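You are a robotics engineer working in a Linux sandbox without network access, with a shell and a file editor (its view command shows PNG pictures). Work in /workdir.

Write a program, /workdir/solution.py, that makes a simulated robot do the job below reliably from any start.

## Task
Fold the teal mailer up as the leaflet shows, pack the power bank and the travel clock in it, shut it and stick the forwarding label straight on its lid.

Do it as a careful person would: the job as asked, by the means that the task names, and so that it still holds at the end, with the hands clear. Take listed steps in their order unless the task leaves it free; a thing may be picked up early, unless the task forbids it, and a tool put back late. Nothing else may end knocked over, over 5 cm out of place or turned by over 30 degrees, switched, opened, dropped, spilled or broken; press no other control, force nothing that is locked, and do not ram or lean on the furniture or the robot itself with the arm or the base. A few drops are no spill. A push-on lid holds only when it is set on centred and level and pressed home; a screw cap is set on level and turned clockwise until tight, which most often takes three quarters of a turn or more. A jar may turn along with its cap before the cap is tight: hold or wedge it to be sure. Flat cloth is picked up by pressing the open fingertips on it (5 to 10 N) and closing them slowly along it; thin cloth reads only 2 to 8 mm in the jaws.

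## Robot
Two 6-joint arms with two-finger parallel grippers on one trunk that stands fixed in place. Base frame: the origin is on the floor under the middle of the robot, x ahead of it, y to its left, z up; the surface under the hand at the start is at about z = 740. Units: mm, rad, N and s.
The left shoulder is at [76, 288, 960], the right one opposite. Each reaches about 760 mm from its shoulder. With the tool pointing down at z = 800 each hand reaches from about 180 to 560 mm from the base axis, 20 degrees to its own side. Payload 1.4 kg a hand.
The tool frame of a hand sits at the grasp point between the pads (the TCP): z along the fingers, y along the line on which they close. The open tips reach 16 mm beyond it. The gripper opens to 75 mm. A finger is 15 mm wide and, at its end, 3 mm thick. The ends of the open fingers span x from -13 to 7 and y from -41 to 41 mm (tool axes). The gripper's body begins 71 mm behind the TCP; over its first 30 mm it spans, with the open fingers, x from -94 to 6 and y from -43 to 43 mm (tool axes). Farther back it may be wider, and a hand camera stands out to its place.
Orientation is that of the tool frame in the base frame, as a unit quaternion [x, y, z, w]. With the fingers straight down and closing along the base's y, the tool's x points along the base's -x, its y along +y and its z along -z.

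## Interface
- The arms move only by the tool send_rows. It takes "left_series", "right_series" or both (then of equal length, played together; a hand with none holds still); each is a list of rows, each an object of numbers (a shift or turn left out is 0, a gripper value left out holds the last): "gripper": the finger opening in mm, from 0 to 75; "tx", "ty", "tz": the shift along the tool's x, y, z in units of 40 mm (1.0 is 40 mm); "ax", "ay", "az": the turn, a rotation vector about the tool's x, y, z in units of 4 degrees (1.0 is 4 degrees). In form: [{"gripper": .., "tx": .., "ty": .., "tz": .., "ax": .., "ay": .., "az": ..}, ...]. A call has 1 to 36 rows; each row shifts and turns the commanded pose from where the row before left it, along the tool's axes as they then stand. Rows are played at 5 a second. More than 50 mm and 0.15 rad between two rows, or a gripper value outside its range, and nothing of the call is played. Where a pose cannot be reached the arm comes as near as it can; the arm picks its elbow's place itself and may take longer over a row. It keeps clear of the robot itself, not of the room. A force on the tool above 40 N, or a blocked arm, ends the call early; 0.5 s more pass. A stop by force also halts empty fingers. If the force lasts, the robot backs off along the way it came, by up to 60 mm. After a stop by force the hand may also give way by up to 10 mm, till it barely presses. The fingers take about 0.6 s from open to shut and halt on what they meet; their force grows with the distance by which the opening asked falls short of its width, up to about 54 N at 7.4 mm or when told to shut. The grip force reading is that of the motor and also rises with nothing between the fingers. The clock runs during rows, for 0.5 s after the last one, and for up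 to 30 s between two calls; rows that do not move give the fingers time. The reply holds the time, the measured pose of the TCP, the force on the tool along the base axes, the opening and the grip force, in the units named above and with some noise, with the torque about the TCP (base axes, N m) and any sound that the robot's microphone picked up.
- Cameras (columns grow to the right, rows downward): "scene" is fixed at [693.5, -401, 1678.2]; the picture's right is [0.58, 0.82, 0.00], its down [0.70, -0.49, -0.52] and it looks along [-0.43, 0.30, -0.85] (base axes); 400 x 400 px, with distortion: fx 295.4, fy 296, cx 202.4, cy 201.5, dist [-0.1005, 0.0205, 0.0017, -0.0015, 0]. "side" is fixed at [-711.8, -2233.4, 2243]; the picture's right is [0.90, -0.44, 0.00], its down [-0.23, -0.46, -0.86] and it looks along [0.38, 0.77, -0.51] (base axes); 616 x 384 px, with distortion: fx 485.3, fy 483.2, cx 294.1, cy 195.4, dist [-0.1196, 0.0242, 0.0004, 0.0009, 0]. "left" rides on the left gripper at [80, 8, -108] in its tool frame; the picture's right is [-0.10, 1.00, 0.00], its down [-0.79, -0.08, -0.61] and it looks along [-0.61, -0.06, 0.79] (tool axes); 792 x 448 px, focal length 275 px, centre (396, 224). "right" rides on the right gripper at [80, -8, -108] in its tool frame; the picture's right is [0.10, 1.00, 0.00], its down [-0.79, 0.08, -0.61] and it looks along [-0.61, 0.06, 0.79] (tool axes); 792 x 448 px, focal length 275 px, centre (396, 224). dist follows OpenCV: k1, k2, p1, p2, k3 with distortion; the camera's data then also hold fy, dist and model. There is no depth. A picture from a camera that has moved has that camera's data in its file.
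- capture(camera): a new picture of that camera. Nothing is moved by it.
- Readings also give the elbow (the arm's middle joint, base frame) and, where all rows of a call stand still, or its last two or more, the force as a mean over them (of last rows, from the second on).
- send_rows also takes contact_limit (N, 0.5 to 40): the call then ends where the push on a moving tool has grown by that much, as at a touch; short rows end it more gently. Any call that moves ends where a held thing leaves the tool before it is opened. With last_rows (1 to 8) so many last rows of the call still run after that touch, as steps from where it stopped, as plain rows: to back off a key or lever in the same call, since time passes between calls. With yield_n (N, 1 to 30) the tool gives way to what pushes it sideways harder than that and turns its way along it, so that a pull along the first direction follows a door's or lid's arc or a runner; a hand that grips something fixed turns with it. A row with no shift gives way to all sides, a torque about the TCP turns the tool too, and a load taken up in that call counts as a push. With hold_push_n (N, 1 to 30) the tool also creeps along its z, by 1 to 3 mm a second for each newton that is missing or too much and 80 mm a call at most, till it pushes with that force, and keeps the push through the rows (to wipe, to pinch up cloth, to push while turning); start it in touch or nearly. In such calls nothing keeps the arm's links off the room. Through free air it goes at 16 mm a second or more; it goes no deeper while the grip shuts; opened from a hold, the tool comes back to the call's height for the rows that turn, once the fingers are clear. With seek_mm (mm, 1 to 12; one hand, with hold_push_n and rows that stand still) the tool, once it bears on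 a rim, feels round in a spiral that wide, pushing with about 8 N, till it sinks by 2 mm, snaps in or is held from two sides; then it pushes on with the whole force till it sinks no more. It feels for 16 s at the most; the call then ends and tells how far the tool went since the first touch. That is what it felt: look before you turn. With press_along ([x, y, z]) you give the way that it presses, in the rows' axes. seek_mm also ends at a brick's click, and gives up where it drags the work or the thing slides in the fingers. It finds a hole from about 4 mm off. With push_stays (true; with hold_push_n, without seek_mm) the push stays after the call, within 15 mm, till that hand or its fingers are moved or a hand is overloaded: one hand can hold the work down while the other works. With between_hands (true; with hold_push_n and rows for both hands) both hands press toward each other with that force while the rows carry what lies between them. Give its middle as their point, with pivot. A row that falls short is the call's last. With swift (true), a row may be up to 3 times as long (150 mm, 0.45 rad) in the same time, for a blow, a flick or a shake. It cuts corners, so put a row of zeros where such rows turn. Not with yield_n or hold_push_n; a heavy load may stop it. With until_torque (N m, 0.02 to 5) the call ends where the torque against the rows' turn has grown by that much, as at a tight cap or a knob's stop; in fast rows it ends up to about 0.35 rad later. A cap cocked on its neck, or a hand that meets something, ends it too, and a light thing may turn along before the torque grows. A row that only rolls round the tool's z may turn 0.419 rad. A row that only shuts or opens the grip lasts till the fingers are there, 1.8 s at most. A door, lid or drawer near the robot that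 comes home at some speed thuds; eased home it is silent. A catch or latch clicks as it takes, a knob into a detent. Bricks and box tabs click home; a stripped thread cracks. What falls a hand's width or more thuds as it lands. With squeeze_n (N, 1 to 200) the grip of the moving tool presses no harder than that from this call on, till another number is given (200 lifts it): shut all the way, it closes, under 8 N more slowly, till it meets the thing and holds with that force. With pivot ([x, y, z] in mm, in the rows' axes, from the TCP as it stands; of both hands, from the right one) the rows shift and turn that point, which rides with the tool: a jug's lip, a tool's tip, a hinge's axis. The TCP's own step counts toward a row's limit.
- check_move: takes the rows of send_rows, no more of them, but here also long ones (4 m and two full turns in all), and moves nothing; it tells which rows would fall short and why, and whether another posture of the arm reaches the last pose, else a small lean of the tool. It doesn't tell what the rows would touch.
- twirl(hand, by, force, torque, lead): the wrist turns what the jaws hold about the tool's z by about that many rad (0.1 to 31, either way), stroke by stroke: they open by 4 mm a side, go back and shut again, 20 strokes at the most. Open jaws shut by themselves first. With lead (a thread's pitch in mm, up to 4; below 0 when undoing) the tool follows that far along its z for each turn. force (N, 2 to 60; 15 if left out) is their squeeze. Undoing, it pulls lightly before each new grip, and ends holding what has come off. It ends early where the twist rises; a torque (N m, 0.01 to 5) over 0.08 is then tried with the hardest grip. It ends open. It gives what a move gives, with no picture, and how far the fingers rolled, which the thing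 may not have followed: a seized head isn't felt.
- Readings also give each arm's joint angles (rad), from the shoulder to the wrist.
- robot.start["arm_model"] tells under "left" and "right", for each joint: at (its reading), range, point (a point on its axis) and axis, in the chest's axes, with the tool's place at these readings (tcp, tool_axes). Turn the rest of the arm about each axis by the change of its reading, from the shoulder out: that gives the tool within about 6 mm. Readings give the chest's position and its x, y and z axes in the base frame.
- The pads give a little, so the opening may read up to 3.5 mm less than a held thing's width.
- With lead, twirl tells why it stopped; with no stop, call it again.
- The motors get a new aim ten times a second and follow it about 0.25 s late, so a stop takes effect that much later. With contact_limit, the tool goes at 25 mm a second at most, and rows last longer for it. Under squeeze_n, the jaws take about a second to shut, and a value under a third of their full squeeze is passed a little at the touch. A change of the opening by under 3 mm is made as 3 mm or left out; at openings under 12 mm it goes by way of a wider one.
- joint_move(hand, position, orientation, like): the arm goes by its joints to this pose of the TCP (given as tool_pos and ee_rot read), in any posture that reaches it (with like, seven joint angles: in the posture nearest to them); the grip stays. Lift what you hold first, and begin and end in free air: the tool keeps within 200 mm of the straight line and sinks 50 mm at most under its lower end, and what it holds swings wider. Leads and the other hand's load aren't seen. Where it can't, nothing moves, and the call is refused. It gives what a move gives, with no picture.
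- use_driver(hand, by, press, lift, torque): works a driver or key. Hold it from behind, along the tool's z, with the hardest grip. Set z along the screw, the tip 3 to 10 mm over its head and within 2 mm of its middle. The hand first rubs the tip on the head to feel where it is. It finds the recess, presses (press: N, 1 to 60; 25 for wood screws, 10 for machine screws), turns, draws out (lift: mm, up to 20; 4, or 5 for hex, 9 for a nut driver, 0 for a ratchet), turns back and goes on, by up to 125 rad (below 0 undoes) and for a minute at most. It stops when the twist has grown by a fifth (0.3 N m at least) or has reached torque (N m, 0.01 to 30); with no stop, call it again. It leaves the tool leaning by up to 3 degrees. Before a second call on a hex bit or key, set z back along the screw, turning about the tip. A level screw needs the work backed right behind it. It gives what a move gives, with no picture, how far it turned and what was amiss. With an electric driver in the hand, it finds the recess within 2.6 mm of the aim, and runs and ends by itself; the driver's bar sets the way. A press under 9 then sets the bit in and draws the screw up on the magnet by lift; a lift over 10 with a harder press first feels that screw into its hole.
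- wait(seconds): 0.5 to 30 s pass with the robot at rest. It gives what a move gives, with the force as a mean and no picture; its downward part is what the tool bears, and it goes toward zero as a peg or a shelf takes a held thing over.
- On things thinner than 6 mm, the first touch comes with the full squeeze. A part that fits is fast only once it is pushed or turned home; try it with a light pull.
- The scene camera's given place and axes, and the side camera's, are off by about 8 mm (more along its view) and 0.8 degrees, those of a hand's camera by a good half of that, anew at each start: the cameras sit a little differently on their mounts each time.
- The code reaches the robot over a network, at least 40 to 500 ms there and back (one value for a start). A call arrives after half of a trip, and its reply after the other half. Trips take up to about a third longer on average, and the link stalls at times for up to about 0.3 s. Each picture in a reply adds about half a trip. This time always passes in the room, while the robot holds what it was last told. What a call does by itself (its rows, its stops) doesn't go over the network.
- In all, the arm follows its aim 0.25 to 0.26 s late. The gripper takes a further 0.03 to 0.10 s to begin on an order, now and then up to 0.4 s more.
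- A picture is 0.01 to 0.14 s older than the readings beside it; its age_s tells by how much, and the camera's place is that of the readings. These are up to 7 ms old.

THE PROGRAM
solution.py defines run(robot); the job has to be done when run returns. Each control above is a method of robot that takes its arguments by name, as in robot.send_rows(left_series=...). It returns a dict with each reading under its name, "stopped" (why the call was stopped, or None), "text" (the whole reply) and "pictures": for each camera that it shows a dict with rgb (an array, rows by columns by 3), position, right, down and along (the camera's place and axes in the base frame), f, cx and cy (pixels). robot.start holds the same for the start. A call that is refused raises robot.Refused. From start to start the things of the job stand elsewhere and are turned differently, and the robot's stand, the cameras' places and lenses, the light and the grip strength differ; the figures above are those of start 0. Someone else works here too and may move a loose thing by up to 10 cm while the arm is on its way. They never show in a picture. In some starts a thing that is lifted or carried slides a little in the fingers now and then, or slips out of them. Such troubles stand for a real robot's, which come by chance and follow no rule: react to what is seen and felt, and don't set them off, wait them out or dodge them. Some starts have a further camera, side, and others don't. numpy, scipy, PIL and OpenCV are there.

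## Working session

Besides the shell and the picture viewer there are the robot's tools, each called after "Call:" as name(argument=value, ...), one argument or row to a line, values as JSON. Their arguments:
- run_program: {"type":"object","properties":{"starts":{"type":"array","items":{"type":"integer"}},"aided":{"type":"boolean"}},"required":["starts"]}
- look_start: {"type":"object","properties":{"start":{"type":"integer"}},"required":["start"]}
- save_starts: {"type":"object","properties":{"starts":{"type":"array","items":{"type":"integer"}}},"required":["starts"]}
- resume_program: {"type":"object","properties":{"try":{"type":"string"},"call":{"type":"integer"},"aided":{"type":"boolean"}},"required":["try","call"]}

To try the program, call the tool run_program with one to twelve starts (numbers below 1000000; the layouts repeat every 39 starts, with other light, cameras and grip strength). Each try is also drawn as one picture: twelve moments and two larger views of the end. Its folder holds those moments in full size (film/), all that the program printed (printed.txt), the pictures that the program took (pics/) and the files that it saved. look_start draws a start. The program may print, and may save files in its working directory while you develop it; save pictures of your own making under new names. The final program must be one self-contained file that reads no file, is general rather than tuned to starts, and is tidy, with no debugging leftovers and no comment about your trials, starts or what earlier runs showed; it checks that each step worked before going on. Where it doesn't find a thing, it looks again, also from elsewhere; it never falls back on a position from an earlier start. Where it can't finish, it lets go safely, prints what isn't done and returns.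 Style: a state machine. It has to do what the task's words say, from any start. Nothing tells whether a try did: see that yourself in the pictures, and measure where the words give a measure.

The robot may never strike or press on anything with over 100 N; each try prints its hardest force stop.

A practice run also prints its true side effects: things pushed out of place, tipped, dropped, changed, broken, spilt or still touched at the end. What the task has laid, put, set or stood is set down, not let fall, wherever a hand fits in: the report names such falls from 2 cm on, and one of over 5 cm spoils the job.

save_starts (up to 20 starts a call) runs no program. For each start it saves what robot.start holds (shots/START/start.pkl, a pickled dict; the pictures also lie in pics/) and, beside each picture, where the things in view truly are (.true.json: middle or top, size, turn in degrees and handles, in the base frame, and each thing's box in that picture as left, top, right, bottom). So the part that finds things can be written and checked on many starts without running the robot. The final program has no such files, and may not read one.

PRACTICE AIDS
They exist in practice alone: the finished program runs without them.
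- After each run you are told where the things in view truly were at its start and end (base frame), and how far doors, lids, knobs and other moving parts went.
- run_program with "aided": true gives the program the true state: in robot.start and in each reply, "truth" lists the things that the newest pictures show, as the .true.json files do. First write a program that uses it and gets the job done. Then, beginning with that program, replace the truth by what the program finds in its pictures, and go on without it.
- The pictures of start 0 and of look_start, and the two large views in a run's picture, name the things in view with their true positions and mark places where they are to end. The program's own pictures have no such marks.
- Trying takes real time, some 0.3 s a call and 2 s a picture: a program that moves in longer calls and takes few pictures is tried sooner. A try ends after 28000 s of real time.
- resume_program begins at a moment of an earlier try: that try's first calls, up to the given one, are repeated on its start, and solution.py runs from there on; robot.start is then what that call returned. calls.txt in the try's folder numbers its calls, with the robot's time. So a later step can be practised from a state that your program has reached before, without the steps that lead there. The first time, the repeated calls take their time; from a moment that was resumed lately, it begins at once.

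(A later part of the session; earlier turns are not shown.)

```bash
cd /workdir && cat src/strokes.py
```

```text
# ---------------------------------------------------------------- strokes
#
# Most strokes are laid out in a crease's frame: x out along the unfolded panel, y along the crease, z the way
# it folds. The fingers close across the crease. 'side' is the end of the crease that the camera faces, 'lean'
# tilts the hand toward its camera, 'roll' tilts it the way the panel folds.

def length_of(name):
    return {'outer': WALL, 'front': FRONT_END - FLOOR_Y, 'tuck': TUCK_END - TUCK_Y}.get(name.rstrip('RL'), 50.6)


def side_panels(end):
    return [name + end for name in ('outer', 'top', 'inner', 'front_ear', 'back_ear')]


def across(side, lean, roll):
    return rot_y(-roll) @ pointing(-UP, vectors(0, side, 0)) @ rot_y(-lean)


def fingertip(lean, offset=0.0):
    """The tool point that touches first when the hand leans; offset picks a finger."""
    return vectors(np.clip(0.4 * lean, -4, 4), offset, 16)


def pinch_stroke(name, push=12.0, gap=6.0):
    """One fingertip bears on the card behind a crease and slides up to it; the other rolls the flap up by its edge."""
    length, touches = length_of(name), (name, BLANK.names[BLANK.parent[BLANK.index[name]]])

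    def build(shape, side, lean, along):
        crease, start = BLANK.crease(name, shape), shape[BLANK.index[name]]
        caught = length * sin(start) + CARD / 2

        def leg(rolls, heights, opening, press=0.0, inward=0.0, free=0.0):
            rolls, span = np.asarray(rolls, float), np.maximum(opening, length - 2)
            angles = np.degrees(np.arcsin(np.minimum((span * sin(rolls) + caught * cos(rolls)) / length, 0.95)))
            inner = length * cos(angles) + caught * sin(rolls) - (span - free) * cos(rolls)
            poses = crease @ placed(across(side, lean, rolls), vectors(inner, along, heights), fingertip(lean, -side * span / 2))
            return Leg(poses, opening, BLANK.changed(shape, **{name: angles}), fingertip(lean, -side * 28), touches,
                       push * np.asarray(press), -UP - inward * crease[:3, 0])
        rolls = np.array([0, 3, 7, 11, 15, 19, 24, 30, 36, 42]) * (1 - start / 80)
        return 0.05 * np.abs(lean - 10), {
            'near': leg(-2.4, [55, 9], WIDE, free=gap),
            'press': leg(-2.4, [5, 1, -2, -2, 0, 0, 0], WIDE, [0, 0, 0, 0, 0.3, 0.65, 1], free=gap),
            'shut': leg([-2.4], 0, WIDE - gap - 3, 1, 0.15),
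            'roll': leg(rolls, 0, np.maximum(63 - 3 * np.arange(10), 45), 1, 0.15),
            'open': leg([20, 13], 0, np.array([55, WIDE]), 0.7, free=np.array([0, gap])),
            'leave': leg([13, 8], [25, 60], WIDE, free=gap)}
    return build


def press_stroke(touches, height=0.0, opening=0.0, push=8.0):
    """The fingertips press down on level card."""
    def build(shape, x, y, facing, lean):
        def leg(heights, press=0.0):
            poses = placed(rot_z(facing) @ across(1, lean, 0), vectors(x, y, height + heights), fingertip(lean))
            return Leg(poses, opening, shape, fingertip(lean), touches, press)
        return 0.04 * np.abs(lean - 10), {
            'near': leg(np.array([50, 10])),
            'press': leg(np.array([4, 1, -1, -1, 0, 0, 0, 0]), push * np.array([0, 0, 0, 0.15, 0.3, 0.55, 0.8, 1]))}
    return build


def held(name, lean, side, along, depth, angles):
    """The tool's frame, in a crease's frame, with a flap between its fingers."""
    reach = length_of(name) - depth
    return placed(across(side, lean, angles - 90), vectors(reach * cos(angles), along, reach * sin(angles)), fingertip(lean))


def bite_legs(name, shape, side, lean, along, slope, aloft=False):
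    """The fingers come down a slope, one under a raised flap and one over it, and shut. Also gives their depth."""
    length, crease, start = length_of(name), BLANK.crease(name, shape), shape[BLANK.index[name]]
    R, point = across(side, lean, slope - 90), fingertip(lean)
    depth = 22.0 if aloft else np.minimum(24, (length * sin(start) - 7.5) / sin(slope))
    opening = 54.0 if aloft else 36.0
    aside = opening / 2 - (27 if name == 'tuck' else 6 if aloft else np.clip((start - 10) / 4, 2, 16))
    u = length * cos(start) - depth * cos(slope) - aside * sin(slope)
    z = length * sin(start) - depth * sin(slope) + aside * cos(slope)
    way, depth = np.array([60, 34]), np.minimum(depth + 5 * (not aloft), 24)
    outside = (u + way * cos(slope), z + way * sin(slope)) if start > 30 or aloft else (u + 26, z + np.array([40, 0]))
    return depth, {
        'near': Leg(crease @ placed(R, vectors(outside[0], along, outside[1]), point), opening, shape),
        'in': Leg(crease @ placed(R, vectors(u, along, z), point), opening, shape, touches=(name,)),
        'shut': Leg(crease @ held(name, lean, side, along, depth, slope), 0.0, shape, touches=(name,))}


def wall_stroke(ear, end=156, rest=92, aloft=False, push=16):
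    """A hand takes an ear by its faces, and by it folds the ear's wall right over and back upright."""
    wall = ear.split('_')[0]

    def build(shape, side, lean, along, slope, middle, last):
        depth, legs = bite_legs(ear, shape, side, lean, along, slope, aloft)

        def leg(angles, opening=0.0, back=0.0, press=0.0):
            bends = middle + np.where(angles < 90, slope - middle, 1.1 * (middle - last)) * cos(angles)
            poses = BLANK.crease(ear, BLANK.changed(shape, **{wall: angles})) @ held(ear, lean, side, along, depth, bends)
            part = Leg(backed(poses, back), opening, BLANK.changed(shape, **{wall: angles, ear: bends}),
                       touches=(ear, 'wing' + ear[-1]), press=press)
            part.alone = True
            return part
        start = shape[BLANK.index[wall]]
        for part in legs.values():
            part.raised = 16.0 * (aloft and start < 30)
        legs.update(over=leg(np.linspace(start + 14, end - 12, 10), press=np.linspace(1, 4, 10)),
                    iron=leg(np.full(3, end), press=push * np.array([0.5, 0.8, 1])),
                    back=leg(np.linspace(end - 16, rest, 4), press=np.linspace(5, 1, 4)),
                    leave=leg(np.array([rest, rest]), 36.0, [15, 50]))
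        return 0.08 * np.abs(slope - 35) + 0.05 * np.abs(last), legs
    return build


def flap_stroke(name, end=154, push=16):
    """A hand takes a raised flap by its faces, folds it right over and brings it back upright."""
    def build(shape, side, lean, along):
        start = shape[BLANK.index[name]]
        depth, legs = bite_legs(name, shape, side, lean, along, start)

        def leg(angles, opening=0.0, back=0.0, press=0.0):
            poses = BLANK.crease(name, shape) @ held(name, lean, side, along, depth, angles)
            return Leg(backed(poses, back), opening,
                       BLANK.changed(shape, **{name: angles}), touches=(name,), press=press)
        legs.update(over=leg(np.linspace(start + 24, end - 10, 6), press=np.linspace(1, 4, 6)),
                    iron=leg(np.full(3, end), press=push * np.array([0.5, 0.8, 1])),
                    back=leg(np.linspace(end - 16, 92, 4), press=np.linspace(5, 1, 4)),
                    leave=leg(np.array([90, 90]), 36.0, [15, 50]))
        return 0.05 * np.abs(lean), legs
    return build


def clamp_stroke(name, push, upright=None):
    """A hand takes a standing wall, or a rolled side, by its faces, and bears down on it."""
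    layers, touches = (3.4, side_panels(name[-1])) if name.startswith('outer') else (0.0, (name,))

    def build(shape, side, lean, along):
        crease, start = BLANK.crease(name, shape) @ frame(None, (-layers, 0, 0)), shape[BLANK.index[name]]

        def leg(angle, back, opening, press=0.0):
            poses = backed(crease @ held(name, lean, side, along, 24, angle), back)
            return Leg(poses, opening, BLANK.changed(shape, **{name: angle}), touches=touches, press=press)
        return 0.05 * np.abs(lean - 10), {
            'near': leg(start, [70, 42], 30.0), 'in': leg(start, [0], 30.0), 'press': leg(upright or start, [0], 0.0, push)}
    return build


def poke_stroke(name, end, sink=0.0, radius=40.0, push=2.2, rest=78):
    """The shut fingertips push a flap right over, and let it come back."""
    point = np.array([0, 0, 12.0])

    def build(shape, up, along, lean, twist, first, last):
        crease, start = BLANK.crease(name, shape), shape[BLANK.index[name]]

        def leg(angles, gap, press=0.0, back=0.0):
            slopes = first + (last - first) * np.clip(angles / 130, 0, 1)
            R = across(up, lean, slopes - 90) @ rot_z(twist)
            place = vectors(radius * cos(angles) + gap * sin(angles), along, radius * sin(angles) - gap * cos(angles))
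            way = rotate(crease[:3, :3], vectors(-sin(angles), 0, cos(angles))) - sink * np.clip(angles / 45 - 1.5, 0, 1)[:, None] * UP
            poses = backed(crease @ placed(R, place, point), back)
            return Leg(poses, 0.0, BLANK.changed(shape, **{name: angles}), point, (name,), press, way)
        over, back = np.linspace(start, end, 9), np.linspace(end - 18, rest, 4)
        return 0.05 * np.abs(first + 35) + 0.04 * np.abs(last - 45) + 0.06 * np.abs(lean - 35), {
            'near': leg(np.array([start, start]), np.array([20, 14]), back=[45, 0]),
            'over': leg(over, 6, push * np.clip((over - start) / 25, 0, 1)),
            'back': leg(back, 6, push * (back - rest) / 70),
            'leave': leg(np.array([rest, rest]), 14, back=[5, 55])}
    return build


def roll_stroke(end, first=35.0, moment=160.0):
    """One fingertip rolls a side up and over; the other finger backs the outer wall, and the two shut on it."""
    panels = [name + end for name in ('outer', 'top', 'inner')]

    def build(shape, side, lean, along):
        crease, shape = BLANK.crease(panels[0], shape), BLANK.changed(shape, front=88.0, back=88.0)

        def leg(outer, top, inner, radius, slopes, load=0.0, drag=0.0, back=0.0, opening=None):
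            outer, top, inner, radius, slopes = (np.asarray(v, float) for v in (outer, top, inner, radius, slopes))
            shapes, flap = BLANK.changed(shape, **dict(zip(panels, (outer, top, inner)))), outer + top + inner
            u = WALL * cos(outer) + 7 * cos(outer + top) + radius * cos(flap) + 3 * sin(flap)
            z = WALL * sin(outer) + 7 * sin(outer + top) + radius * sin(flap) - 3 * cos(flap)
            if opening is None:
                opening = np.where(flap > 140, (6 - u) / sin(slopes), np.clip(z - 25, 4, 50))
            point = fingertip(lean, -side * opening / 2)
            poses = crease @ placed(across(side, lean, slopes - 90), vectors(u, along, z), point)
            lever = np.where(top > 25, radius + 7 * (inner < 20), np.hypot(u, z))
            way = vectors(-sin(flap) * (flap < 180), 0, cos(flap)) + drag * vectors(cos(flap), 0, sin(flap))
            return Leg(backed(poses, back), opening, shapes, fingertip(lean), panels,
                       load * moment / lever, rotate(crease[:3, :3], way))
        rise = np.array([12, 24, 38, 52, 66, 80, 90, 90])
        return 0.06 * np.abs(lean - 20), {
            'near': leg([5, 5], 0, 0, 44, first, back=[70, 30]),
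            'up': leg(rise, [0, 0, 2, 4, 6, 7, 8, 30], [0, 0, 2, 4, 6, 6, 6, 8], [44, 44, 44, 42, 40, 38, 36, 34],
                      first + (58 - first) * np.clip(rise / 45 - 1, 0, 1), load=1),
            'over': leg(90, [50, 70, 88, 90], [10, 12, 16, 32], 33, [58, 62, 68, 74], load=1),
            'down': leg(90, 90, [48, 62, 74], [36, 40, 44], [82, 90, 90], load=1, drag=1),
            'shut': leg(90, 90, [88], 48, 90),
            'leave': leg([90, 90], 90, 88, 48, 90, back=[0, 75], opening=30.0)}
    return build


def nudge_stroke(end, radius=125.0, upright=104.0):
    """The shut fingertips push the back wall upright, from behind a wing."""
    point, s = np.array([0, 0, 12.0]), 1 if end == 'R' else -1

    def build(shape, lean, slope, twist):
        crease, start = BLANK.crease('back', shape), shape[BLANK.index['back']]

        def leg(angles, gap, back=0.0):
            angles = np.asarray(angles, float)
            place = vectors(radius * cos(angles) + gap * sin(angles), -s * 108, radius * sin(angles) - gap * cos(angles))
            poses = crease @ placed(across(-s, lean, slope - 90) @ rot_z(twist), place, point)
            return Leg(backed(poses, back), 0.0, BLANK.changed(shape, back=angles),
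                       point, ('wing' + end,))
        return 0.05 * np.abs(slope - 50), {
            'near': leg([start, start], 20, [50, 0]), 'push': leg(np.linspace(start, upright, 4), 6),
            'leave': leg([84, 84], 20, [0, 50])}
    return build


def seat_stroke(end, push=20.0):
    """The fingertips press across a rolled side's ridge, so that its tabs go home."""
    def build(shape, facing, tilt, along):
        R = rot_x(tilt) @ rot_z(facing) @ across(1, 0, 0)

        def leg(heights, press=0.0):
            poses = placed(R, vectors(SIGN[end] * (FLOOR_X - 5), along, heights), TIP_END)
            return Leg(poses, 0.0, shape, TIP_END, side_panels(end), press)
        return 0.05 * np.abs(tilt) + 0.05 * np.abs(along), {
            'near': leg(np.array([115, 74])), 'press': leg(np.array([63, 63, 63, 63]), push * np.array([0, 0.3, 0.7, 1]))}
    return build


def thing_stroke(pose, half, slack=20.0):
    """A hand takes a flat thing across its width, or sets it down; the pose is that of its underside."""
    def build(shape, facing, lean, tilt, skew, along):
        R = rot_z(skew) @ rot_y(tilt) @ across(facing, lean, 0)
        opening = np.minimum(2 * half[0] + slack + 0.8 * np.abs(skew), WIDE)
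        grip = pose @ placed(R, vectors(0, along - 4 * facing * sin(lean), (half[0] + 6) * np.abs(sin(tilt))), fingertip(lean))

        def leg(heights, press=0.0):
            return Leg(frame(None, np.reshape(heights, (-1, 1)) * UP) @ grip, opening, shape, fingertip(lean), ('floor',), press)
        return 0.05 * np.abs(lean - 25) + 0.6 * np.abs(tilt) + 0.3 * np.abs(skew) + 0.1 * np.abs(along), {
            'near': leg([85, 30]), 'in': leg([5, 0], np.array([0, 2]))}
    return build


def tuck_stroke(end=110.0):
    """A hand takes the tuck flap by its faces and folds it forward while the lid leans back."""
    def build(shape, side, lean, along, slope, back):
        depth, legs = bite_legs('tuck', shape, side, lean, along, slope, aloft=True)

        def leg(lids, tucks, opening=0.0, away=0.0, press=0.0):
            both = BLANK.changed(shape, lid=lids, tuck=tucks)
            poses = BLANK.crease('tuck', both) @ held('tuck', lean, side, along, depth, tucks)
            return Leg(backed(poses, away), opening, both, touches=('tuck',), press=press)
        t = np.linspace(0.25, 1, 4)
        legs.update(over=leg(-back * t, slope + (end - slope) * t, press=5),
                    back=leg(-back * (1 - t), end * (1 - 0.45 * t), press=4 * (1 - t)),
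                    leave=leg(0 * back, np.full(2, 0.55 * end), 36.0, [15, 50]))
        return 0.05 * np.abs(lean) + 0.2 * back, legs
    return build


def curl_stroke(name, radius=36.0, push=4.0, rest=90):
    """One fingertip rolls a flap over; the other gets behind the panel that bears it, and the two shut on both."""
    touches = (name, 'lid', 'tuck')

    def build(shape, side, lean, along, first, last):
        crease, start = BLANK.crease(name, shape), shape[BLANK.index[name]]

        def leg(angles, gap, press=0.0, back=0.0):
            angles = np.asarray(angles, float)
            slopes = first + (last - first) * np.clip(angles / 130, 0, 1)
            reach, give = np.interp(angles, [20, 80], [radius + 4, radius]), np.interp(angles, [0, 25, 80, 115], [0, 10, 10, 0])
            u, z = reach * cos(angles) + gap * sin(angles), reach * sin(angles) - gap * cos(angles) + give * (gap < 10)
            opening = np.interp(angles, [95, 140, 180], [radius + 22, radius * sin(140) + 6, 0]) + 4 * (angles > 165)
            poses = crease @ placed(across(side, lean, slopes - 90), vectors(u, along, z), fingertip(lean, -side * opening / 2))
            way = rotate(crease[:3, :3], vectors(-sin(angles), 0, cos(angles) * (angles < 90)))
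            return Leg(backed(poses, back), opening, BLANK.changed(shape, **{name: angles}),
                       fingertip(lean), touches, press, way)
        over, back = np.linspace(start, 145, 8), np.linspace(150, rest, 4)
        return 0.05 * np.abs(first + 20) + 0.2 * np.abs(last) + 0.04 * np.abs(np.abs(lean) - 30), {
            'near': leg([start, start], np.array([20, 14]), back=[45, 0]),
            'over': leg(over, 3, push * np.clip((over - start) / 25, 0, 1)),
            'shut': leg([160, 172], 2),
            'back': leg(back, 3, push * (back - rest) / 70),
            'leave': leg([rest, rest], 14, back=[5, 55])}
    return build


def close_stroke(bend=112.0, radius=37.0, behind=50.0):
    """One finger bends the tuck in and the other lowers the lid, till the tuck is behind the front wall; then it presses."""
    chord = radius * cos(bend) + CARD / 2 * sin(bend) + behind, radius * sin(bend) + CARD / 2 * (1 - cos(bend))
    span, pitch = np.hypot(*chord), np.degrees(np.arctan2(*chord))

    def build(shape, side, lean, along):
        def leg(lids, tucks, pitches, opening, place, finger, inward=0.0, down=0.0, back=0.0):
            lids, tucks = np.broadcast_arrays(np.asarray(lids, float), np.asarray(tucks, float))
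            both, opening = BLANK.changed(shape, lid=lids, tuck=tucks), np.asarray(opening, float)
            R, crease = across(side, lean, -90 - np.asarray(pitches)), BLANK.crease('tuck', both)
            poses = crease @ placed(R, vectors(place[0], along, place[1]), fingertip(lean, finger * side * opening / 2))
            way = rotate(crease[..., :3, :3], vectors(-np.asarray(inward), 0, down))
            return Leg(backed(poses, back), opening, both, fingertip(lean), ('lid', 'tuck'), 1.0, way)

        def on_tuck(lids, tucks, gap=CARD / 2, **rest):
            tucks = np.asarray(tucks, float)
            place = radius * cos(tucks) + gap * sin(tucks), radius * sin(tucks) - gap * cos(tucks)
            opening = span + 0.45 * (bend - np.maximum(tucks, 92))
            return leg(lids, tucks, np.interp(tucks, [45, 100], [0, pitch]), opening, place, -1, **rest)

        def on_lid(lids, pitches, opening, **rest):
            return leg(lids, 90.0, pitches, opening, (-behind, -CARD / 2), 1, **rest)
        lid, tuck = shape[BLANK.index['lid']], shape[BLANK.index['tuck']]
        return 0.05 * np.abs(lean) + 0.05 * np.abs(along), {
            'near': on_tuck(lid, [tuck, tuck], np.array([14, 10]), back=[50, 0]),
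            'over': on_tuck(lid + np.linspace(0, 12, 5), np.linspace(tuck, 96, 5), inward=[0, 1.5, 3.5, 5, 5], down=[0, 0.5, 0.5, 0, -0.5]),
            'shut': on_tuck(lid + 14, [(96 + bend) / 2, bend], inward=4.5),
            'swing': on_tuck(np.linspace(lid + 14, 50, 4)[1:], np.full(3, bend), inward=[4, 3.5, 3], down=1.2),
            'lower': on_tuck([56, 63, 69], np.full(3, bend), inward=3, down=1.2),
            'press': on_lid([71, 74, 82, 92, 92], [58, 72, 80, 80, 80], [span, span + 6, 72, 72, 72], inward=[1.5, 0, 0, 0, 0], down=[3, 3.5, 4, 5, 8]),
            'leave': on_lid([90, 90], 80, 72, back=[12, 70])}
    return build


LABEL = np.array([35.0, 50.0])
LABEL_BITE, OVERHANG = 17.0, 24.0
LID_TOP, FEEDER_TOP = WALL + CARD / 2, TABLE_Z + 75
LABEL_PLACE = frame(rot_z(-90), (17.0, 1.0, LID_TOP))


def label_grip(side, lean, slope, place):
    return placed(across(side, lean, slope - 90), place, fingertip(lean))


def peel_stroke(edge):
    """The fingers bend the label's overhang up between them and peel it off; edge is the feeder's, x pointing off it."""
    def build(shape, side, lean, slope, along):
        def leg(slopes, out, opening, up=0.0, pull=0.0):
            poses = edge @ label_grip(side, lean, slopes, vectors(out * cos(slopes), along, out * sin(slopes) + up))
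            return Leg(poses, opening, shape, fingertip(lean), press=pull, way=edge[:3, :3] @ vectors(cos(70), 0, sin(70)))
        bends, steep = slope * np.array([1, 0.8, 0.55, 0]), np.maximum(slope, [40, 55, 55])
        depths, gaps = np.minimum(OVERHANG * cos(bends) - 11, OVERHANG - LABEL_BITE), 2 * OVERHANG * sin(bends)
        return 0.15 * np.abs(slope - 25) + 0.12 * np.abs(lean), {
            'near': leg(slope, np.array([70, 36]), gaps[..., :1] + 22),
            'in': leg(slope, depths[..., :1], gaps[..., :1] + 22),
            'shut': leg(slope, depths, gaps),
            'peel': leg(steep, OVERHANG - LABEL_BITE, 0.0, pull=np.array([3, 5, 6])),
            'lift': leg(steep[..., -1:], np.array([17, 24, 34, 42]), 0.0, np.array([11, 30, 47, 65]), np.array([5, 4, 2, 0]))}
    return build


def lay_stroke(shape, side, lean, slope, along):
    """A hand lays the label on the lid, its drooping far corner first, and draws its finger out from under it."""
    def leg(heights, opening, out=0.0):
        slack = np.minimum(heights, 50) ** 2 / 170 * (opening == 0)
        place = vectors(LABEL[0] - LABEL_BITE + out - 0.9 * slack, along - 0.44 * np.sign(along) * slack, heights)
        return Leg(LABEL_PLACE @ label_grip(side, lean, slope, place), opening, shape, fingertip(lean), BLANK.names)
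    return 0.3 * (slope - 20), {
        'near': leg(np.array([90, 72]), 0.0),
        'down': leg(np.array([58, 46, 34, 20, 5.5]), 0.0),
        'out': leg(np.array([7, 7, 12, 45]), 10.0, np.array([2, 20, 45, 60]))}
```

```bash
cd /workdir && cat src/geom.py src/kin.py src/model.py src/body.py
```

```text
import enum
import itertools
import re
from collections import Counter, namedtuple
from contextlib import contextmanager
from copy import copy

import cv2
import numpy as np
from scipy import ndimage
from scipy.optimize import least_squares, minimize
from scipy.sparse import csgraph, csr_matrix
from scipy.spatial.transform import Rotation
from scipy.stats import siegelslopes

TABLE_Z = 740.0
CARD = 2.8
HANDS = ('left', 'right')
SIDE = {'left': 1, 'right': -1}
OTHER = {'left': 'right', 'right': 'left'}
X, Y, UP = np.eye(3)


class Setback(Exception):
    """A step did not come out as it should."""


# ---------------------------------------------------------------- frames (4 x 4, singly or stacked)

def unit(v):
    v = np.asarray(v, float)
    return v / np.linalg.norm(v, axis=-1, keepdims=True)


def cross(a, b):
    a, b = np.asarray(a, float), np.asarray(b, float)
    return a[..., [1, 2, 0]] * b[..., [2, 0, 1]] - a[..., [2, 0, 1]] * b[..., [1, 2, 0]]


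def turn(axis, degrees):
    """Rotation matrices about axes."""
    skew = cross(np.eye(3), unit(axis)[..., None, :])
    angle = np.radians(degrees)[..., None, None]
    return np.eye(3) + np.sin(angle) * skew + (1 - np.cos(angle)) * (skew @ skew)


def rot_x(degrees):
    return turn(X, degrees)


def rot_y(degrees):
    return turn(Y, degrees)


def rot_z(degrees):
    return turn(UP, degrees)


def rot_exp(vector):
    return cv2.Rodrigues(np.asarray(vector, float))[0]


def rot_log(matrix):
    return Rotation.from_matrix(matrix).as_rotvec()


def frame(rotation=None, origin=(0, 0, 0)):
    rotation, origin = np.eye(3) if rotation is None else rotation, np.asarray(origin, float)
    T = np.zeros(np.broadcast_shapes(rotation.shape[:-2], origin.shape[:-1]) + (4, 4))
    T[..., :3, :3], T[..., :3, 3], T[..., 3, 3] = rotation, origin, 1
    return T


def rotate(R, vectors):
    return (R @ np.asarray(vectors, float)[..., None])[..., 0]


def inverse(T):
    R = np.swapaxes(T[..., :3, :3], -1, -2)
    return frame(R, -rotate(R, T[..., :3, 3]))


def apply(T, points):
    if T.ndim == 2:
        return np.asarray(points, float) @ T[:3, :3].T + T[:3, 3]
    return rotate(T[..., :3, :3], points) + T[..., :3, 3]


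def placed(R, place, point):
    """The frame with axes R that has its own point at a given place."""
    return frame(R, np.asarray(place, float) - rotate(R, point))


def backed(poses, distances):
    """Tool frames drawn back along their own fingers."""
    return poses @ frame(None, -np.reshape(distances, (-1, 1)) * UP)


def lifted(poses, heights):
    return frame(None, np.multiply.outer(heights, UP)) @ poses


def pointing(along, camera_side):
    """Tool axes with the fingers along one direction and the camera toward another."""
    z = unit(along)
    y = unit(cross(z, camera_side))
    return np.stack(np.broadcast_arrays(cross(y, z), y, z), -1)


def vectors(x, y, z):
    return np.stack(np.broadcast_arrays(x, y, z), -1).astype(float)


def sin(degrees):
    return np.sin(np.radians(degrees))


def cos(degrees):
    return np.cos(np.radians(degrees))


def heading(vector):
    return np.degrees(np.arctan2(vector[..., 1], vector[..., 0]))


def wrap(degrees):
    return (degrees + 180.0) % 360.0 - 180.0


def orthonormal(matrix):
    u, _, vt = np.linalg.svd(matrix)
    return u @ vt


def blend(A, B, t, point=(0, 0, 0)):
    """A frame part way from A to B; the given tool point goes in a straight line."""
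    R = A[:3, :3] @ rot_exp(t * rot_log(A[:3, :3].T @ B[:3, :3]))
    return placed(R, (1 - t) * apply(A, point) + t * apply(B, point), point)


def apart(A, B, point=(0, 0, 0)):
    """Distance (mm) and angle (degrees) between two frames."""
    angle = np.degrees(np.linalg.norm(rot_log(A[:3, :3].T @ B[:3, :3])))
    return np.linalg.norm(apply(A, point) - apply(B, point)), angle


def densify(start, goals, step, angle=5.0, point=(0, 0, 0)):
    """Frames, one a row, that lead from start through the goals."""
    path = []
    for goal in goals:
        distance, twist = apart(start, goal, point)
        count = max(1, int(np.ceil(max(distance / step, twist / angle) - 1e-6)))
        path += [blend(start, goal, (i + 1) / count, point) for i in range(count)]
        start = goal


# ---------------------------------------------------------------- arm kinematics

JOINTS = [0, 1, 3, 4, 5, 6]
DOWN = np.diag([-1.0, 1.0, -1.0])
WRIST = np.array([-43.9, 0.0, -166.0])


class Chain:
    """The nominal chain of one arm, as the motors' readings describe it."""
    SHOULDER, UPPER, FOREARM, CROOK, KNUCKLE = 20.0, 264.0, 244.9, 60.0, 74.1

    def __init__(self, model, chest, side):
        self.side = side
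        self.at = np.array(model['at'])[JOINTS]
        self.limits = np.array(model['range'])[JOINTS]
        self.points = apply(chest, np.array(model['point'])[JOINTS])
        self.axes = unit(np.array(model['axis'])[JOINTS] @ chest[:3, :3].T)
        self.tool = chest @ frame(orthonormal(np.array(model['tool_axes']).T), model['tcp'])
        self.foot = np.r_[self.points[0, :2], self.points[1, 2]]

    def forward(self, q):
        """Tool frame, joint points and joint axes."""
        turns = turn(self.axes, np.degrees(q - self.at))
        R, t = np.eye(3), np.zeros(3)
        points, axes = np.empty((2,) + q.shape + (3,))
        for i in range(6):
            points[..., i, :], axes[..., i, :] = R @ self.points[i] + t, R @ self.axes[i]
            R = R @ turns[..., i, :, :]
            t = points[..., i, :] - R @ self.points[i]
        return frame(R, t) @ self.tool, points, axes

    def guess(self, goal):
        """Joint angles for tool frames in closed form, and how far the arm could still stretch (mm)."""
        x, z = goal[..., :3, 0], goal[..., :3, 2]
        wrist = apply(goal, WRIST) - self.foot
        swing = heading(wrist)
        radial, lateral = vectors(cos(swing), sin(swing), 0), vectors(-sin(swing), cos(swing), 0)
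        pitch = np.arctan2((z * radial).sum(-1), z[..., 2]) % (2 * np.pi)
        tilt = np.arcsin(np.clip((z * lateral).sum(-1), -1, 1))
        out = (wrist * radial).sum(-1) - self.SHOULDER - self.KNUCKLE * np.sin(pitch)
        up = wrist[..., 2] - self.KNUCKLE * np.cos(pitch)
        span, lower = np.hypot(out, up), np.hypot(self.FOREARM, self.CROOK)
        elbow = np.arccos(np.clip((span ** 2 - self.UPPER ** 2 - lower ** 2) / (2 * self.UPPER * lower), -1, 1))
        shoulder = np.arctan2(out, up) - np.arctan2(lower * np.sin(elbow), self.UPPER + lower * np.cos(elbow))
        elbow = elbow + np.arctan2(self.CROOK, self.FOREARM)
        unrolled = np.cos(pitch)[..., None] * radial - np.sin(pitch)[..., None] * UP
        roll = np.arctan2((cross(unrolled, x) * z).sum(-1), (unrolled * x).sum(-1))
        q = [-self.side * np.radians(swing), shoulder, elbow, pitch - shoulder - elbow,
             np.pi / 2 + self.side * tilt, -self.side * roll]
        return np.stack(q, -1), self.UPPER + lower - span

    def refine(self, goal, q):
        """Joint angles for tool frames, from angles that are nearly right."""
        for _ in range(3):
            T, points, axes = self.forward(q)
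            twist = cross(np.swapaxes(T[..., :3, :3], -1, -2), np.swapaxes(goal[..., :3, :3], -1, -2)).sum(-2) / 2
            error = np.concatenate([goal[..., :3, 3] - T[..., :3, 3], 200 * twist], -1)
            J = np.concatenate([cross(axes, T[..., None, :3, 3] - points), 200 * axes], -1)
            q = q + np.linalg.solve(J @ np.swapaxes(J, -1, -2) + 20 * np.eye(6), J @ error[..., None])[..., 0]
        return q


def camera_mount(side):
    """The hand camera's nominal frame in the tool frame; side is +1 for the left hand."""
    axes = [[-0.0975 * side, 0.9952, 0], [-0.7867, -0.077 * side, -0.6125], [-0.6095, -0.06 * side, 0.7905]]
    return frame(orthonormal(np.array(axes).T), [80, 7.9 * side, -107.8])


class ArmModel:
    """Where the tool and its camera truly are, given the motors' angles and the arm's error terms.

    The terms: base shift and tilt (6), joint zeros (6), sag per unit load (6), play (6), camera mount (6).
    """
    SIZE = 30
    MEAN = np.r_[0, 0, -2, 0, -0.5, 0, np.zeros(6), 0, 0.03, 0.21, 0.46, 0.45, 0,
                 -0.17, -0.06, -0.02, 0, -0.08, -0.02, np.zeros(6)]
    SPREAD = np.r_[3, 3, 5, 0.6, 0.6, 0.3, 2.5, 1.5, 1.5, 3, 2, 2, 0.01, 0.05, 0.1, 0.25, 0.25, 0.01,
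                   np.full(6, 0.06), 4, 4, 9, 0.5, 0.5, 0.5]
    MASSES = np.triu(np.tile([1.3, 1.0, 0.45, 0.4, 0.7], (6, 1)), -1)
    STIFFNESS = np.array([55, 70, 70, 22, 12, 12.0])
    SHUNNED = np.array([0, 0, 0, 0, 6, 0])

    def __init__(self, chain):
        self.chain = chain
        self.mount = camera_mount(chain.side)
        self.terms = self.MEAN.copy()

    def load(self, q):
        """Gravity's torque on each joint (N m), from rough link masses."""
        T, points, axes = self.chain.forward(q)
        hand = apply(T, (-40, 0, -100))[..., None, :]
        centres = np.concatenate([(points[..., 1:5, :] + points[..., 2:6, :]) / 2, hand], -2)
        lever = self.MASSES @ centres - self.MASSES.sum(1)[:, None] * points
        return 0.00981 * cross(lever, axes)[..., 2] - (0, 8, 5, 0, 0, 0)

    def base(self, terms):
        return placed(rot_exp(np.radians(terms[3:6])), self.chain.points[0] + terms[:3], self.chain.points[0])

    def bend(self, terms, load, lean):
        return np.radians(terms[6:12] + terms[12:18] * load + terms[18:24] * lean)

    def links(self, q, lean=0.0):
        """The true tool frame, joint points and joint axes."""
        base = self.base(self.terms)
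        T, points, axes = self.chain.forward(q + self.bend(self.terms, self.load(q), lean))
        return base @ T, apply(base, points), axes @ base[:3, :3].T

    def true_mount(self, terms):
        return self.mount @ frame(rot_exp(np.radians(terms[27:30])), terms[24:27])

    def camera(self, terms, q, load, lean):
        """The camera's frame, and its shift and turn (base axes) per unit of each term."""
        base = self.base(terms)
        T, points, axes = self.chain.forward(q + self.bend(terms, load, lean))
        C = base @ T @ self.true_mount(terms)
        points, axes = apply(base, points), axes @ base[:3, :3].T

        def turns(about, through):
            return np.radians(np.r_[cross(about, C[:3, 3] - through).T, about.T])
        joints = turns(axes, points)
        return C, np.c_[np.eye(6, 3), turns(np.eye(3), points[0]), joints, joints * load, joints * lean,
                        np.r_[C[:3, :3], np.zeros((3, 3))], turns(C[:3, :3].T, C[:3, 3])]

    def solve(self, goal, exact=True):
        """Motor angles that bring the tool truly to these frames, and the margin to the arm's limits (degrees)."""
        goal = inverse(self.base(self.terms)) @ goal
        links, stretch = self.chain.guess(goal)
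        q = links - self.bend(self.terms, 0.0, 0.0)
        if exact:
            q = self.chain.refine(goal, links) - self.bend(self.terms, self.load(q), 0.0)
        return q, np.minimum(self.spare(q), (stretch - 8) / 2)

    def spare(self, q):
        return (np.degrees(np.minimum(q - self.chain.limits[:, 0], self.chain.limits[:, 1] - q)) - self.SHUNNED).min(-1)

    def strain(self, q, force, point):
        """How far the soft joints must be urged beyond their angles to bear with a force at a tool point."""
        T, points, axes = self.chain.forward(q)
        return rotate(cross(axes, apply(T, point)[..., None, :] - points), force) / 1000 / self.STIFFNESS


# ---------------------------------------------------------------- the mailer's shape
#
# Box frame: origin in the middle of the floor panel, in the card's middle plane; x along the long side
# (+x is the side named R), +y toward the lid, z up. Outlines are given as they lie in the flat blank.

FLOOR_X, FLOOR_Y = 88.2, 56.5
WALL = 63.0
EAR_X, WING_X = 85.0, 77.0
SIGN = {'R': 1, 'L': -1}
TOP_X, INNER_X, INNER_END = 151.2, 158.2, 217.0
LID_Y, TUCK_Y, TUCK_END, FRONT_END = 119.5, 229.0, 286.0, 117.3


def box_at(places):
    """The box frame for places (x, y, yaw) on the table."""
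    x, y, yaw = np.moveaxis(np.asarray(places, float), -1, 0)
    return frame(rot_z(yaw), vectors(x, y, TABLE_Z + CARD / 2))


def arc(x, y, radius, start, end, count):
    return [(x + radius * np.cos(a), y + radius * np.sin(a)) for a in np.radians(np.linspace(start, end, count))]


def mirrored(half):
    return half + [(-x, y) for x, y in half[::-1]]


def blank_panels():
    """name: (parent, point on the crease, crease axis, outline)."""
    panels = {
        'floor': (None, (0, 0), (1, 0), mirrored([(FLOOR_X, -FLOOR_Y), (FLOOR_X, FLOOR_Y)])),
        'front': ('floor', (0, -FLOOR_Y), (-1, 0),
                  mirrored(arc(0, -FRONT_END, 10.5, 67, 0, 3) + [(EAR_X, -FRONT_END), (EAR_X, -FLOOR_Y)])),
        'back': ('floor', (0, FLOOR_Y), (1, 0), mirrored([(EAR_X, FLOOR_Y), (EAR_X, LID_Y)])),
        'lid': ('back', (0, LID_Y), (1, 0), mirrored([(WING_X, LID_Y), (WING_X, TUCK_Y)])),
        'tuck': ('lid', (0, TUCK_Y), (1, 0), mirrored([(72, TUCK_Y)] + arc(50, TUCK_END - 22, 22, 0, 90, 5))),
    }
    ear = [(EAR_X, 59.5), (133, 59.5), (135.6, 62), (135.6, 100.3), (112, 113.9), (EAR_X, 116)]
    wing = [(WING_X, 122.5), (88, 124), (102, 132), (118.5, 149.5), (130, 168), (130, 203), (WING_X, 222)]
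    for side, s in (('R', 1), ('L', -1)):
        def sided(points):
            return [(s * x, y) for x, y in points]
        for name, parent, crease, outline in (
                ('front_ear', 'front', EAR_X, [(x, -y) for x, y in ear]),
                ('back_ear', 'back', EAR_X, ear),
                ('wing', 'lid', WING_X, wing),
                ('outer', 'floor', FLOOR_X, [(FLOOR_X, -57), (TOP_X, -57), (TOP_X, 57), (FLOOR_X, 57)]),
                ('top', 'outer' + side, TOP_X, [(TOP_X, -53.2), (INNER_X, -53.2), (INNER_X, 53.2), (TOP_X, 53.2)]),
                ('inner', 'top' + side, INNER_X, [(INNER_X, -53.2), (INNER_END, -50), (INNER_END, 50), (INNER_X, 53.2)])):
            panels[name + side] = (parent, (s * crease, 0), (0, -s), sided(outline))
    return panels


class Blank:
    """Panels and creases of the mailer. A shape is an array of crease angles in degrees, one a panel."""

    def __init__(self):
        panels = blank_panels()
        self.names = list(panels)
        self.index = {name: i for i, name in enumerate(self.names)}
        self.parent = [self.index.get(p[0], -1) for p in panels.values()]
        self.pivot = np.array([(*p[1], 0) for p in panels.values()], float)
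        self.axis = np.array([(*p[2], 0) for p in panels.values()], float)
        self.outlines = [self.anticlockwise(np.array(p[3], float)) for p in panels.values()]
        self.count = len(self.names)
        self.carries = np.eye(self.count, dtype=bool)
        for i in range(1, self.count):
            self.carries[:, i] |= self.carries[:, self.parent[i]]
        self.chart = np.full((960, 960), -1, np.int8)
        for i, outline in enumerate(self.outlines):
            cv2.fillPoly(self.chart, [np.round(self.to_chart(outline) * 16).astype(np.int32)], i, shift=4)
        self.distances = np.array([self.distance_map(outline) for outline in self.outlines])
        self.sample_edges()

    @staticmethod
    def anticlockwise(outline):
        following = np.roll(outline, -1, 0)
        area = (outline[:, 0] * following[:, 1] - outline[:, 1] * following[:, 0]).sum()
        return outline if area > 0 else outline[::-1]

    @staticmethod
    def distance_map(outline):
        image = np.ones((700, 700), np.uint8)
        cv2.fillPoly(image, [np.round((outline + (350, 280)) * 16).astype(np.int32)], 0, shift=4)
        return np.minimum(cv2.distanceTransform(image, cv2.DIST_L2, 5) + 0.5, 255).astype(np.uint8)

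    @staticmethod
    def to_chart(points):
        return (points + (240, 160)) * 2

    def panel_at(self, points):
        """The panel that holds each point of the flat blank, or -1."""
        cell = np.clip(np.round(self.to_chart(points)), 0, 959).astype(int)
        return self.chart[cell[..., 1], cell[..., 0]]

    def sample_edges(self, spacing=4.0):
        points, along, owner = [], [], []
        for i, outline in enumerate(self.outlines):
            for a, b in zip(outline, np.roll(outline, -1, 0)):
                length = np.linalg.norm(b - a)
                count = int(round(length / spacing)) if length > 7.5 else 0
                for t in (np.arange(count) + 0.5) / max(count, 1):
                    points.append((*(a + (b - a) * t), 0))
                    along.append((*(b - a) / length, 0))
                    owner.append(i)
        self.edge, self.along, self.owner = np.array(points), np.array(along), np.array(owner)
        self.outward = np.c_[self.along[:, 1], -self.along[:, 0], self.along[:, 2]]
        self.neighbour = self.panel_at((self.edge + 0.9 * self.outward)[:, :2])

    def frames(self, shape):
        """For each panel, the transform from flat-blank coordinates to the box frame."""
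        out = placed(turn(self.axis, shape), self.pivot, self.pivot)
        out[..., 0, :, :] = np.eye(4)
        for i in range(1, self.count):
            out[..., i, :, :] = out[..., self.parent[i], :, :] @ out[..., i, :, :]
        return out

    def changed(self, shape, **angles):
        """A shape, or a series of them, with some creases at other angles."""
        out = np.tile(shape, np.broadcast_shapes(*map(np.shape, angles.values())) + (1,))
        for name, angle in angles.items():
            out[..., self.index[name]] = angle
        return out

    def crease(self, name, shape):
        """A panel's crease as a frame: x out along the unfolded panel, z the way it folds."""
        i = self.index[name]
        axes = np.c_[cross(UP, self.axis[i]), -self.axis[i], UP]
        return self.frames(shape)[..., self.parent[i], :, :] @ frame(axes, self.pivot[i])

    def gaps(self, frames, points):
        """Distance from points (.., n, 3) to each panel (.., panel, n)."""
        local = (points[..., None, :, :] - frames[..., None, :3, 3]) @ frames[..., :3, :3]
        cell = np.clip(np.round(local[..., :2] + (350, 280)), 0, 699).astype(int)
        beside = self.distances[np.arange(self.count)[:, None], cell[..., 1], cell[..., 0]]
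        return np.hypot(beside, local[..., 2]) - CARD / 2

    def cast(self, frames, eye, targets):
        """Per panel, the fraction of the way from the eye to each target at which it is hit (inf: missed)."""
        R, t = frames[:, :3, :3], frames[:, :3, 3]
        origin = np.einsum('kji,kj->ki', R, eye - t)
        rays = (targets - eye) @ R
        depth = -origin[:, 2:] / np.where(np.abs(rays[..., 2]) < 1e-6, 1e-6, rays[..., 2])
        hit = self.panel_at(origin[:, None, :2] + depth[..., None] * rays[..., :2])
        return np.where((hit == np.arange(self.count)[:, None]) & (depth > 0), depth, np.inf)


BLANK = Blank()


# ---------------------------------------------------------------- the arms' bulk, as balls

class Bulk:
    """Balls that cover an arm: the two fingers, the hand with its camera, the wrist, forearm and upper arm."""
    FINGER = np.array([(-2, 1.5, 13, 3), (3, 1.5, 13, 3), (-8, 3, 4, 4.5), (2, 3, 4, 4.5), (-17, 4, -7, 6), (-7, 4, -7, 6),
                       (3, 4, -7, 6), (-28, 6, -21, 8), (-13, 6, -21, 8), (3, 6, -21, 8), (-42, 8, -37, 10),
                       (-20, 8, -37, 10), (3, 9, -37, 11), (-80, 10, -55, 12), (-58, 10, -52, 13), (-36, 10, -54, 13),
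                       (-15, 10, -54, 13), (4, 10, -54, 13)])
    PALM = np.array([(x, y, -77, 17) for x in (-82, -55, -30, -6) for y in (-30, 0, 30)]
                    + [(-44, 0, z, 31) for z in (-105, -130, -155, -180)] + [(-83, 0, -98, 16)]
                    + [(x, 0, -123, 6) for x in (-5, 8, 21, 34, 47, 60)] + [(83, 0, -120, 21)])
    HAND = np.r_[FINGER, FINGER * (1, -1, 1, 1), PALM]
    FINGERS = 2 * len(FINGER)
    SPREAD = np.r_[np.repeat([0.5, -0.5], len(FINGER)), np.zeros(len(PALM))][:, None] * Y
    RADII = np.r_[HAND[:, 3], 36, 38, 32, 38, 38, np.full(7, 36), np.full(5, 48)]
    LOWER = len(RADII) - 12
    AT_WORK = np.r_[np.maximum(0, 16 + 0.17 * (HAND[:, 2] - 16)), np.zeros(len(RADII) - len(HAND))]
    CARE = 1 + AT_WORK / 9
    LARGE = np.flatnonzero(RADII >= 6)

    @classmethod
    def centres(cls, links, opening):
        T, points, axes = links
        local = cls.HAND[:, :3] + np.asarray(opening, float)[..., None, None] * cls.SPREAD
        shoulder, elbow, knuckle, motor = (points[..., [i], :] for i in (1, 2, 3, 4))
        wrist, hinge = apply(T, WRIST)[..., None, :], axes[..., [3], :]
        crook = elbow + 60 * unit(cross(hinge, elbow - knuckle) + 0.245 * (knuckle - elbow))
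        return np.concatenate([
            local @ np.swapaxes(T[..., :3, :3], -1, -2) + T[..., None, :3, 3],
            wrist + np.c_[[45, 72]] * unit(motor - wrist), (knuckle + motor) / 2, knuckle + np.c_[[15, -15]] * hinge,
            crook + np.c_[np.linspace(0, 0.86, 7)] * (knuckle - crook),
            shoulder + np.c_[np.linspace(0.2, 1, 5)] * (elbow - shoulder)], -2)

    @classmethod
    def between(cls, a, b):
        """The gap from each ball of an arm (.., ball, 3) to another arm in any of its poses."""
        b = b[..., cls.LARGE, :].reshape(-1, 3)
        squared = (a ** 2).sum(-1)[..., None] + (b ** 2).sum(-1) - 2 * a @ b.T
        radii = np.resize(cls.RADII[cls.LARGE], len(b))
        return (np.sqrt(np.maximum(squared, 0)) - radii).min(-1) - cls.RADII


class Block:
    """A thing in the way, as a box with a frame and half sizes."""

    def __init__(self, pose, half):
        self.pose, self.half = pose, np.array(half, float)

    def gaps(self, points):
        return np.linalg.norm(np.maximum(np.abs(apply(inverse(self.pose), points)) - self.half, 0), axis=-1)


STAND = Block(frame(None, (0, 0, 805)), (156, 417, 45))
```

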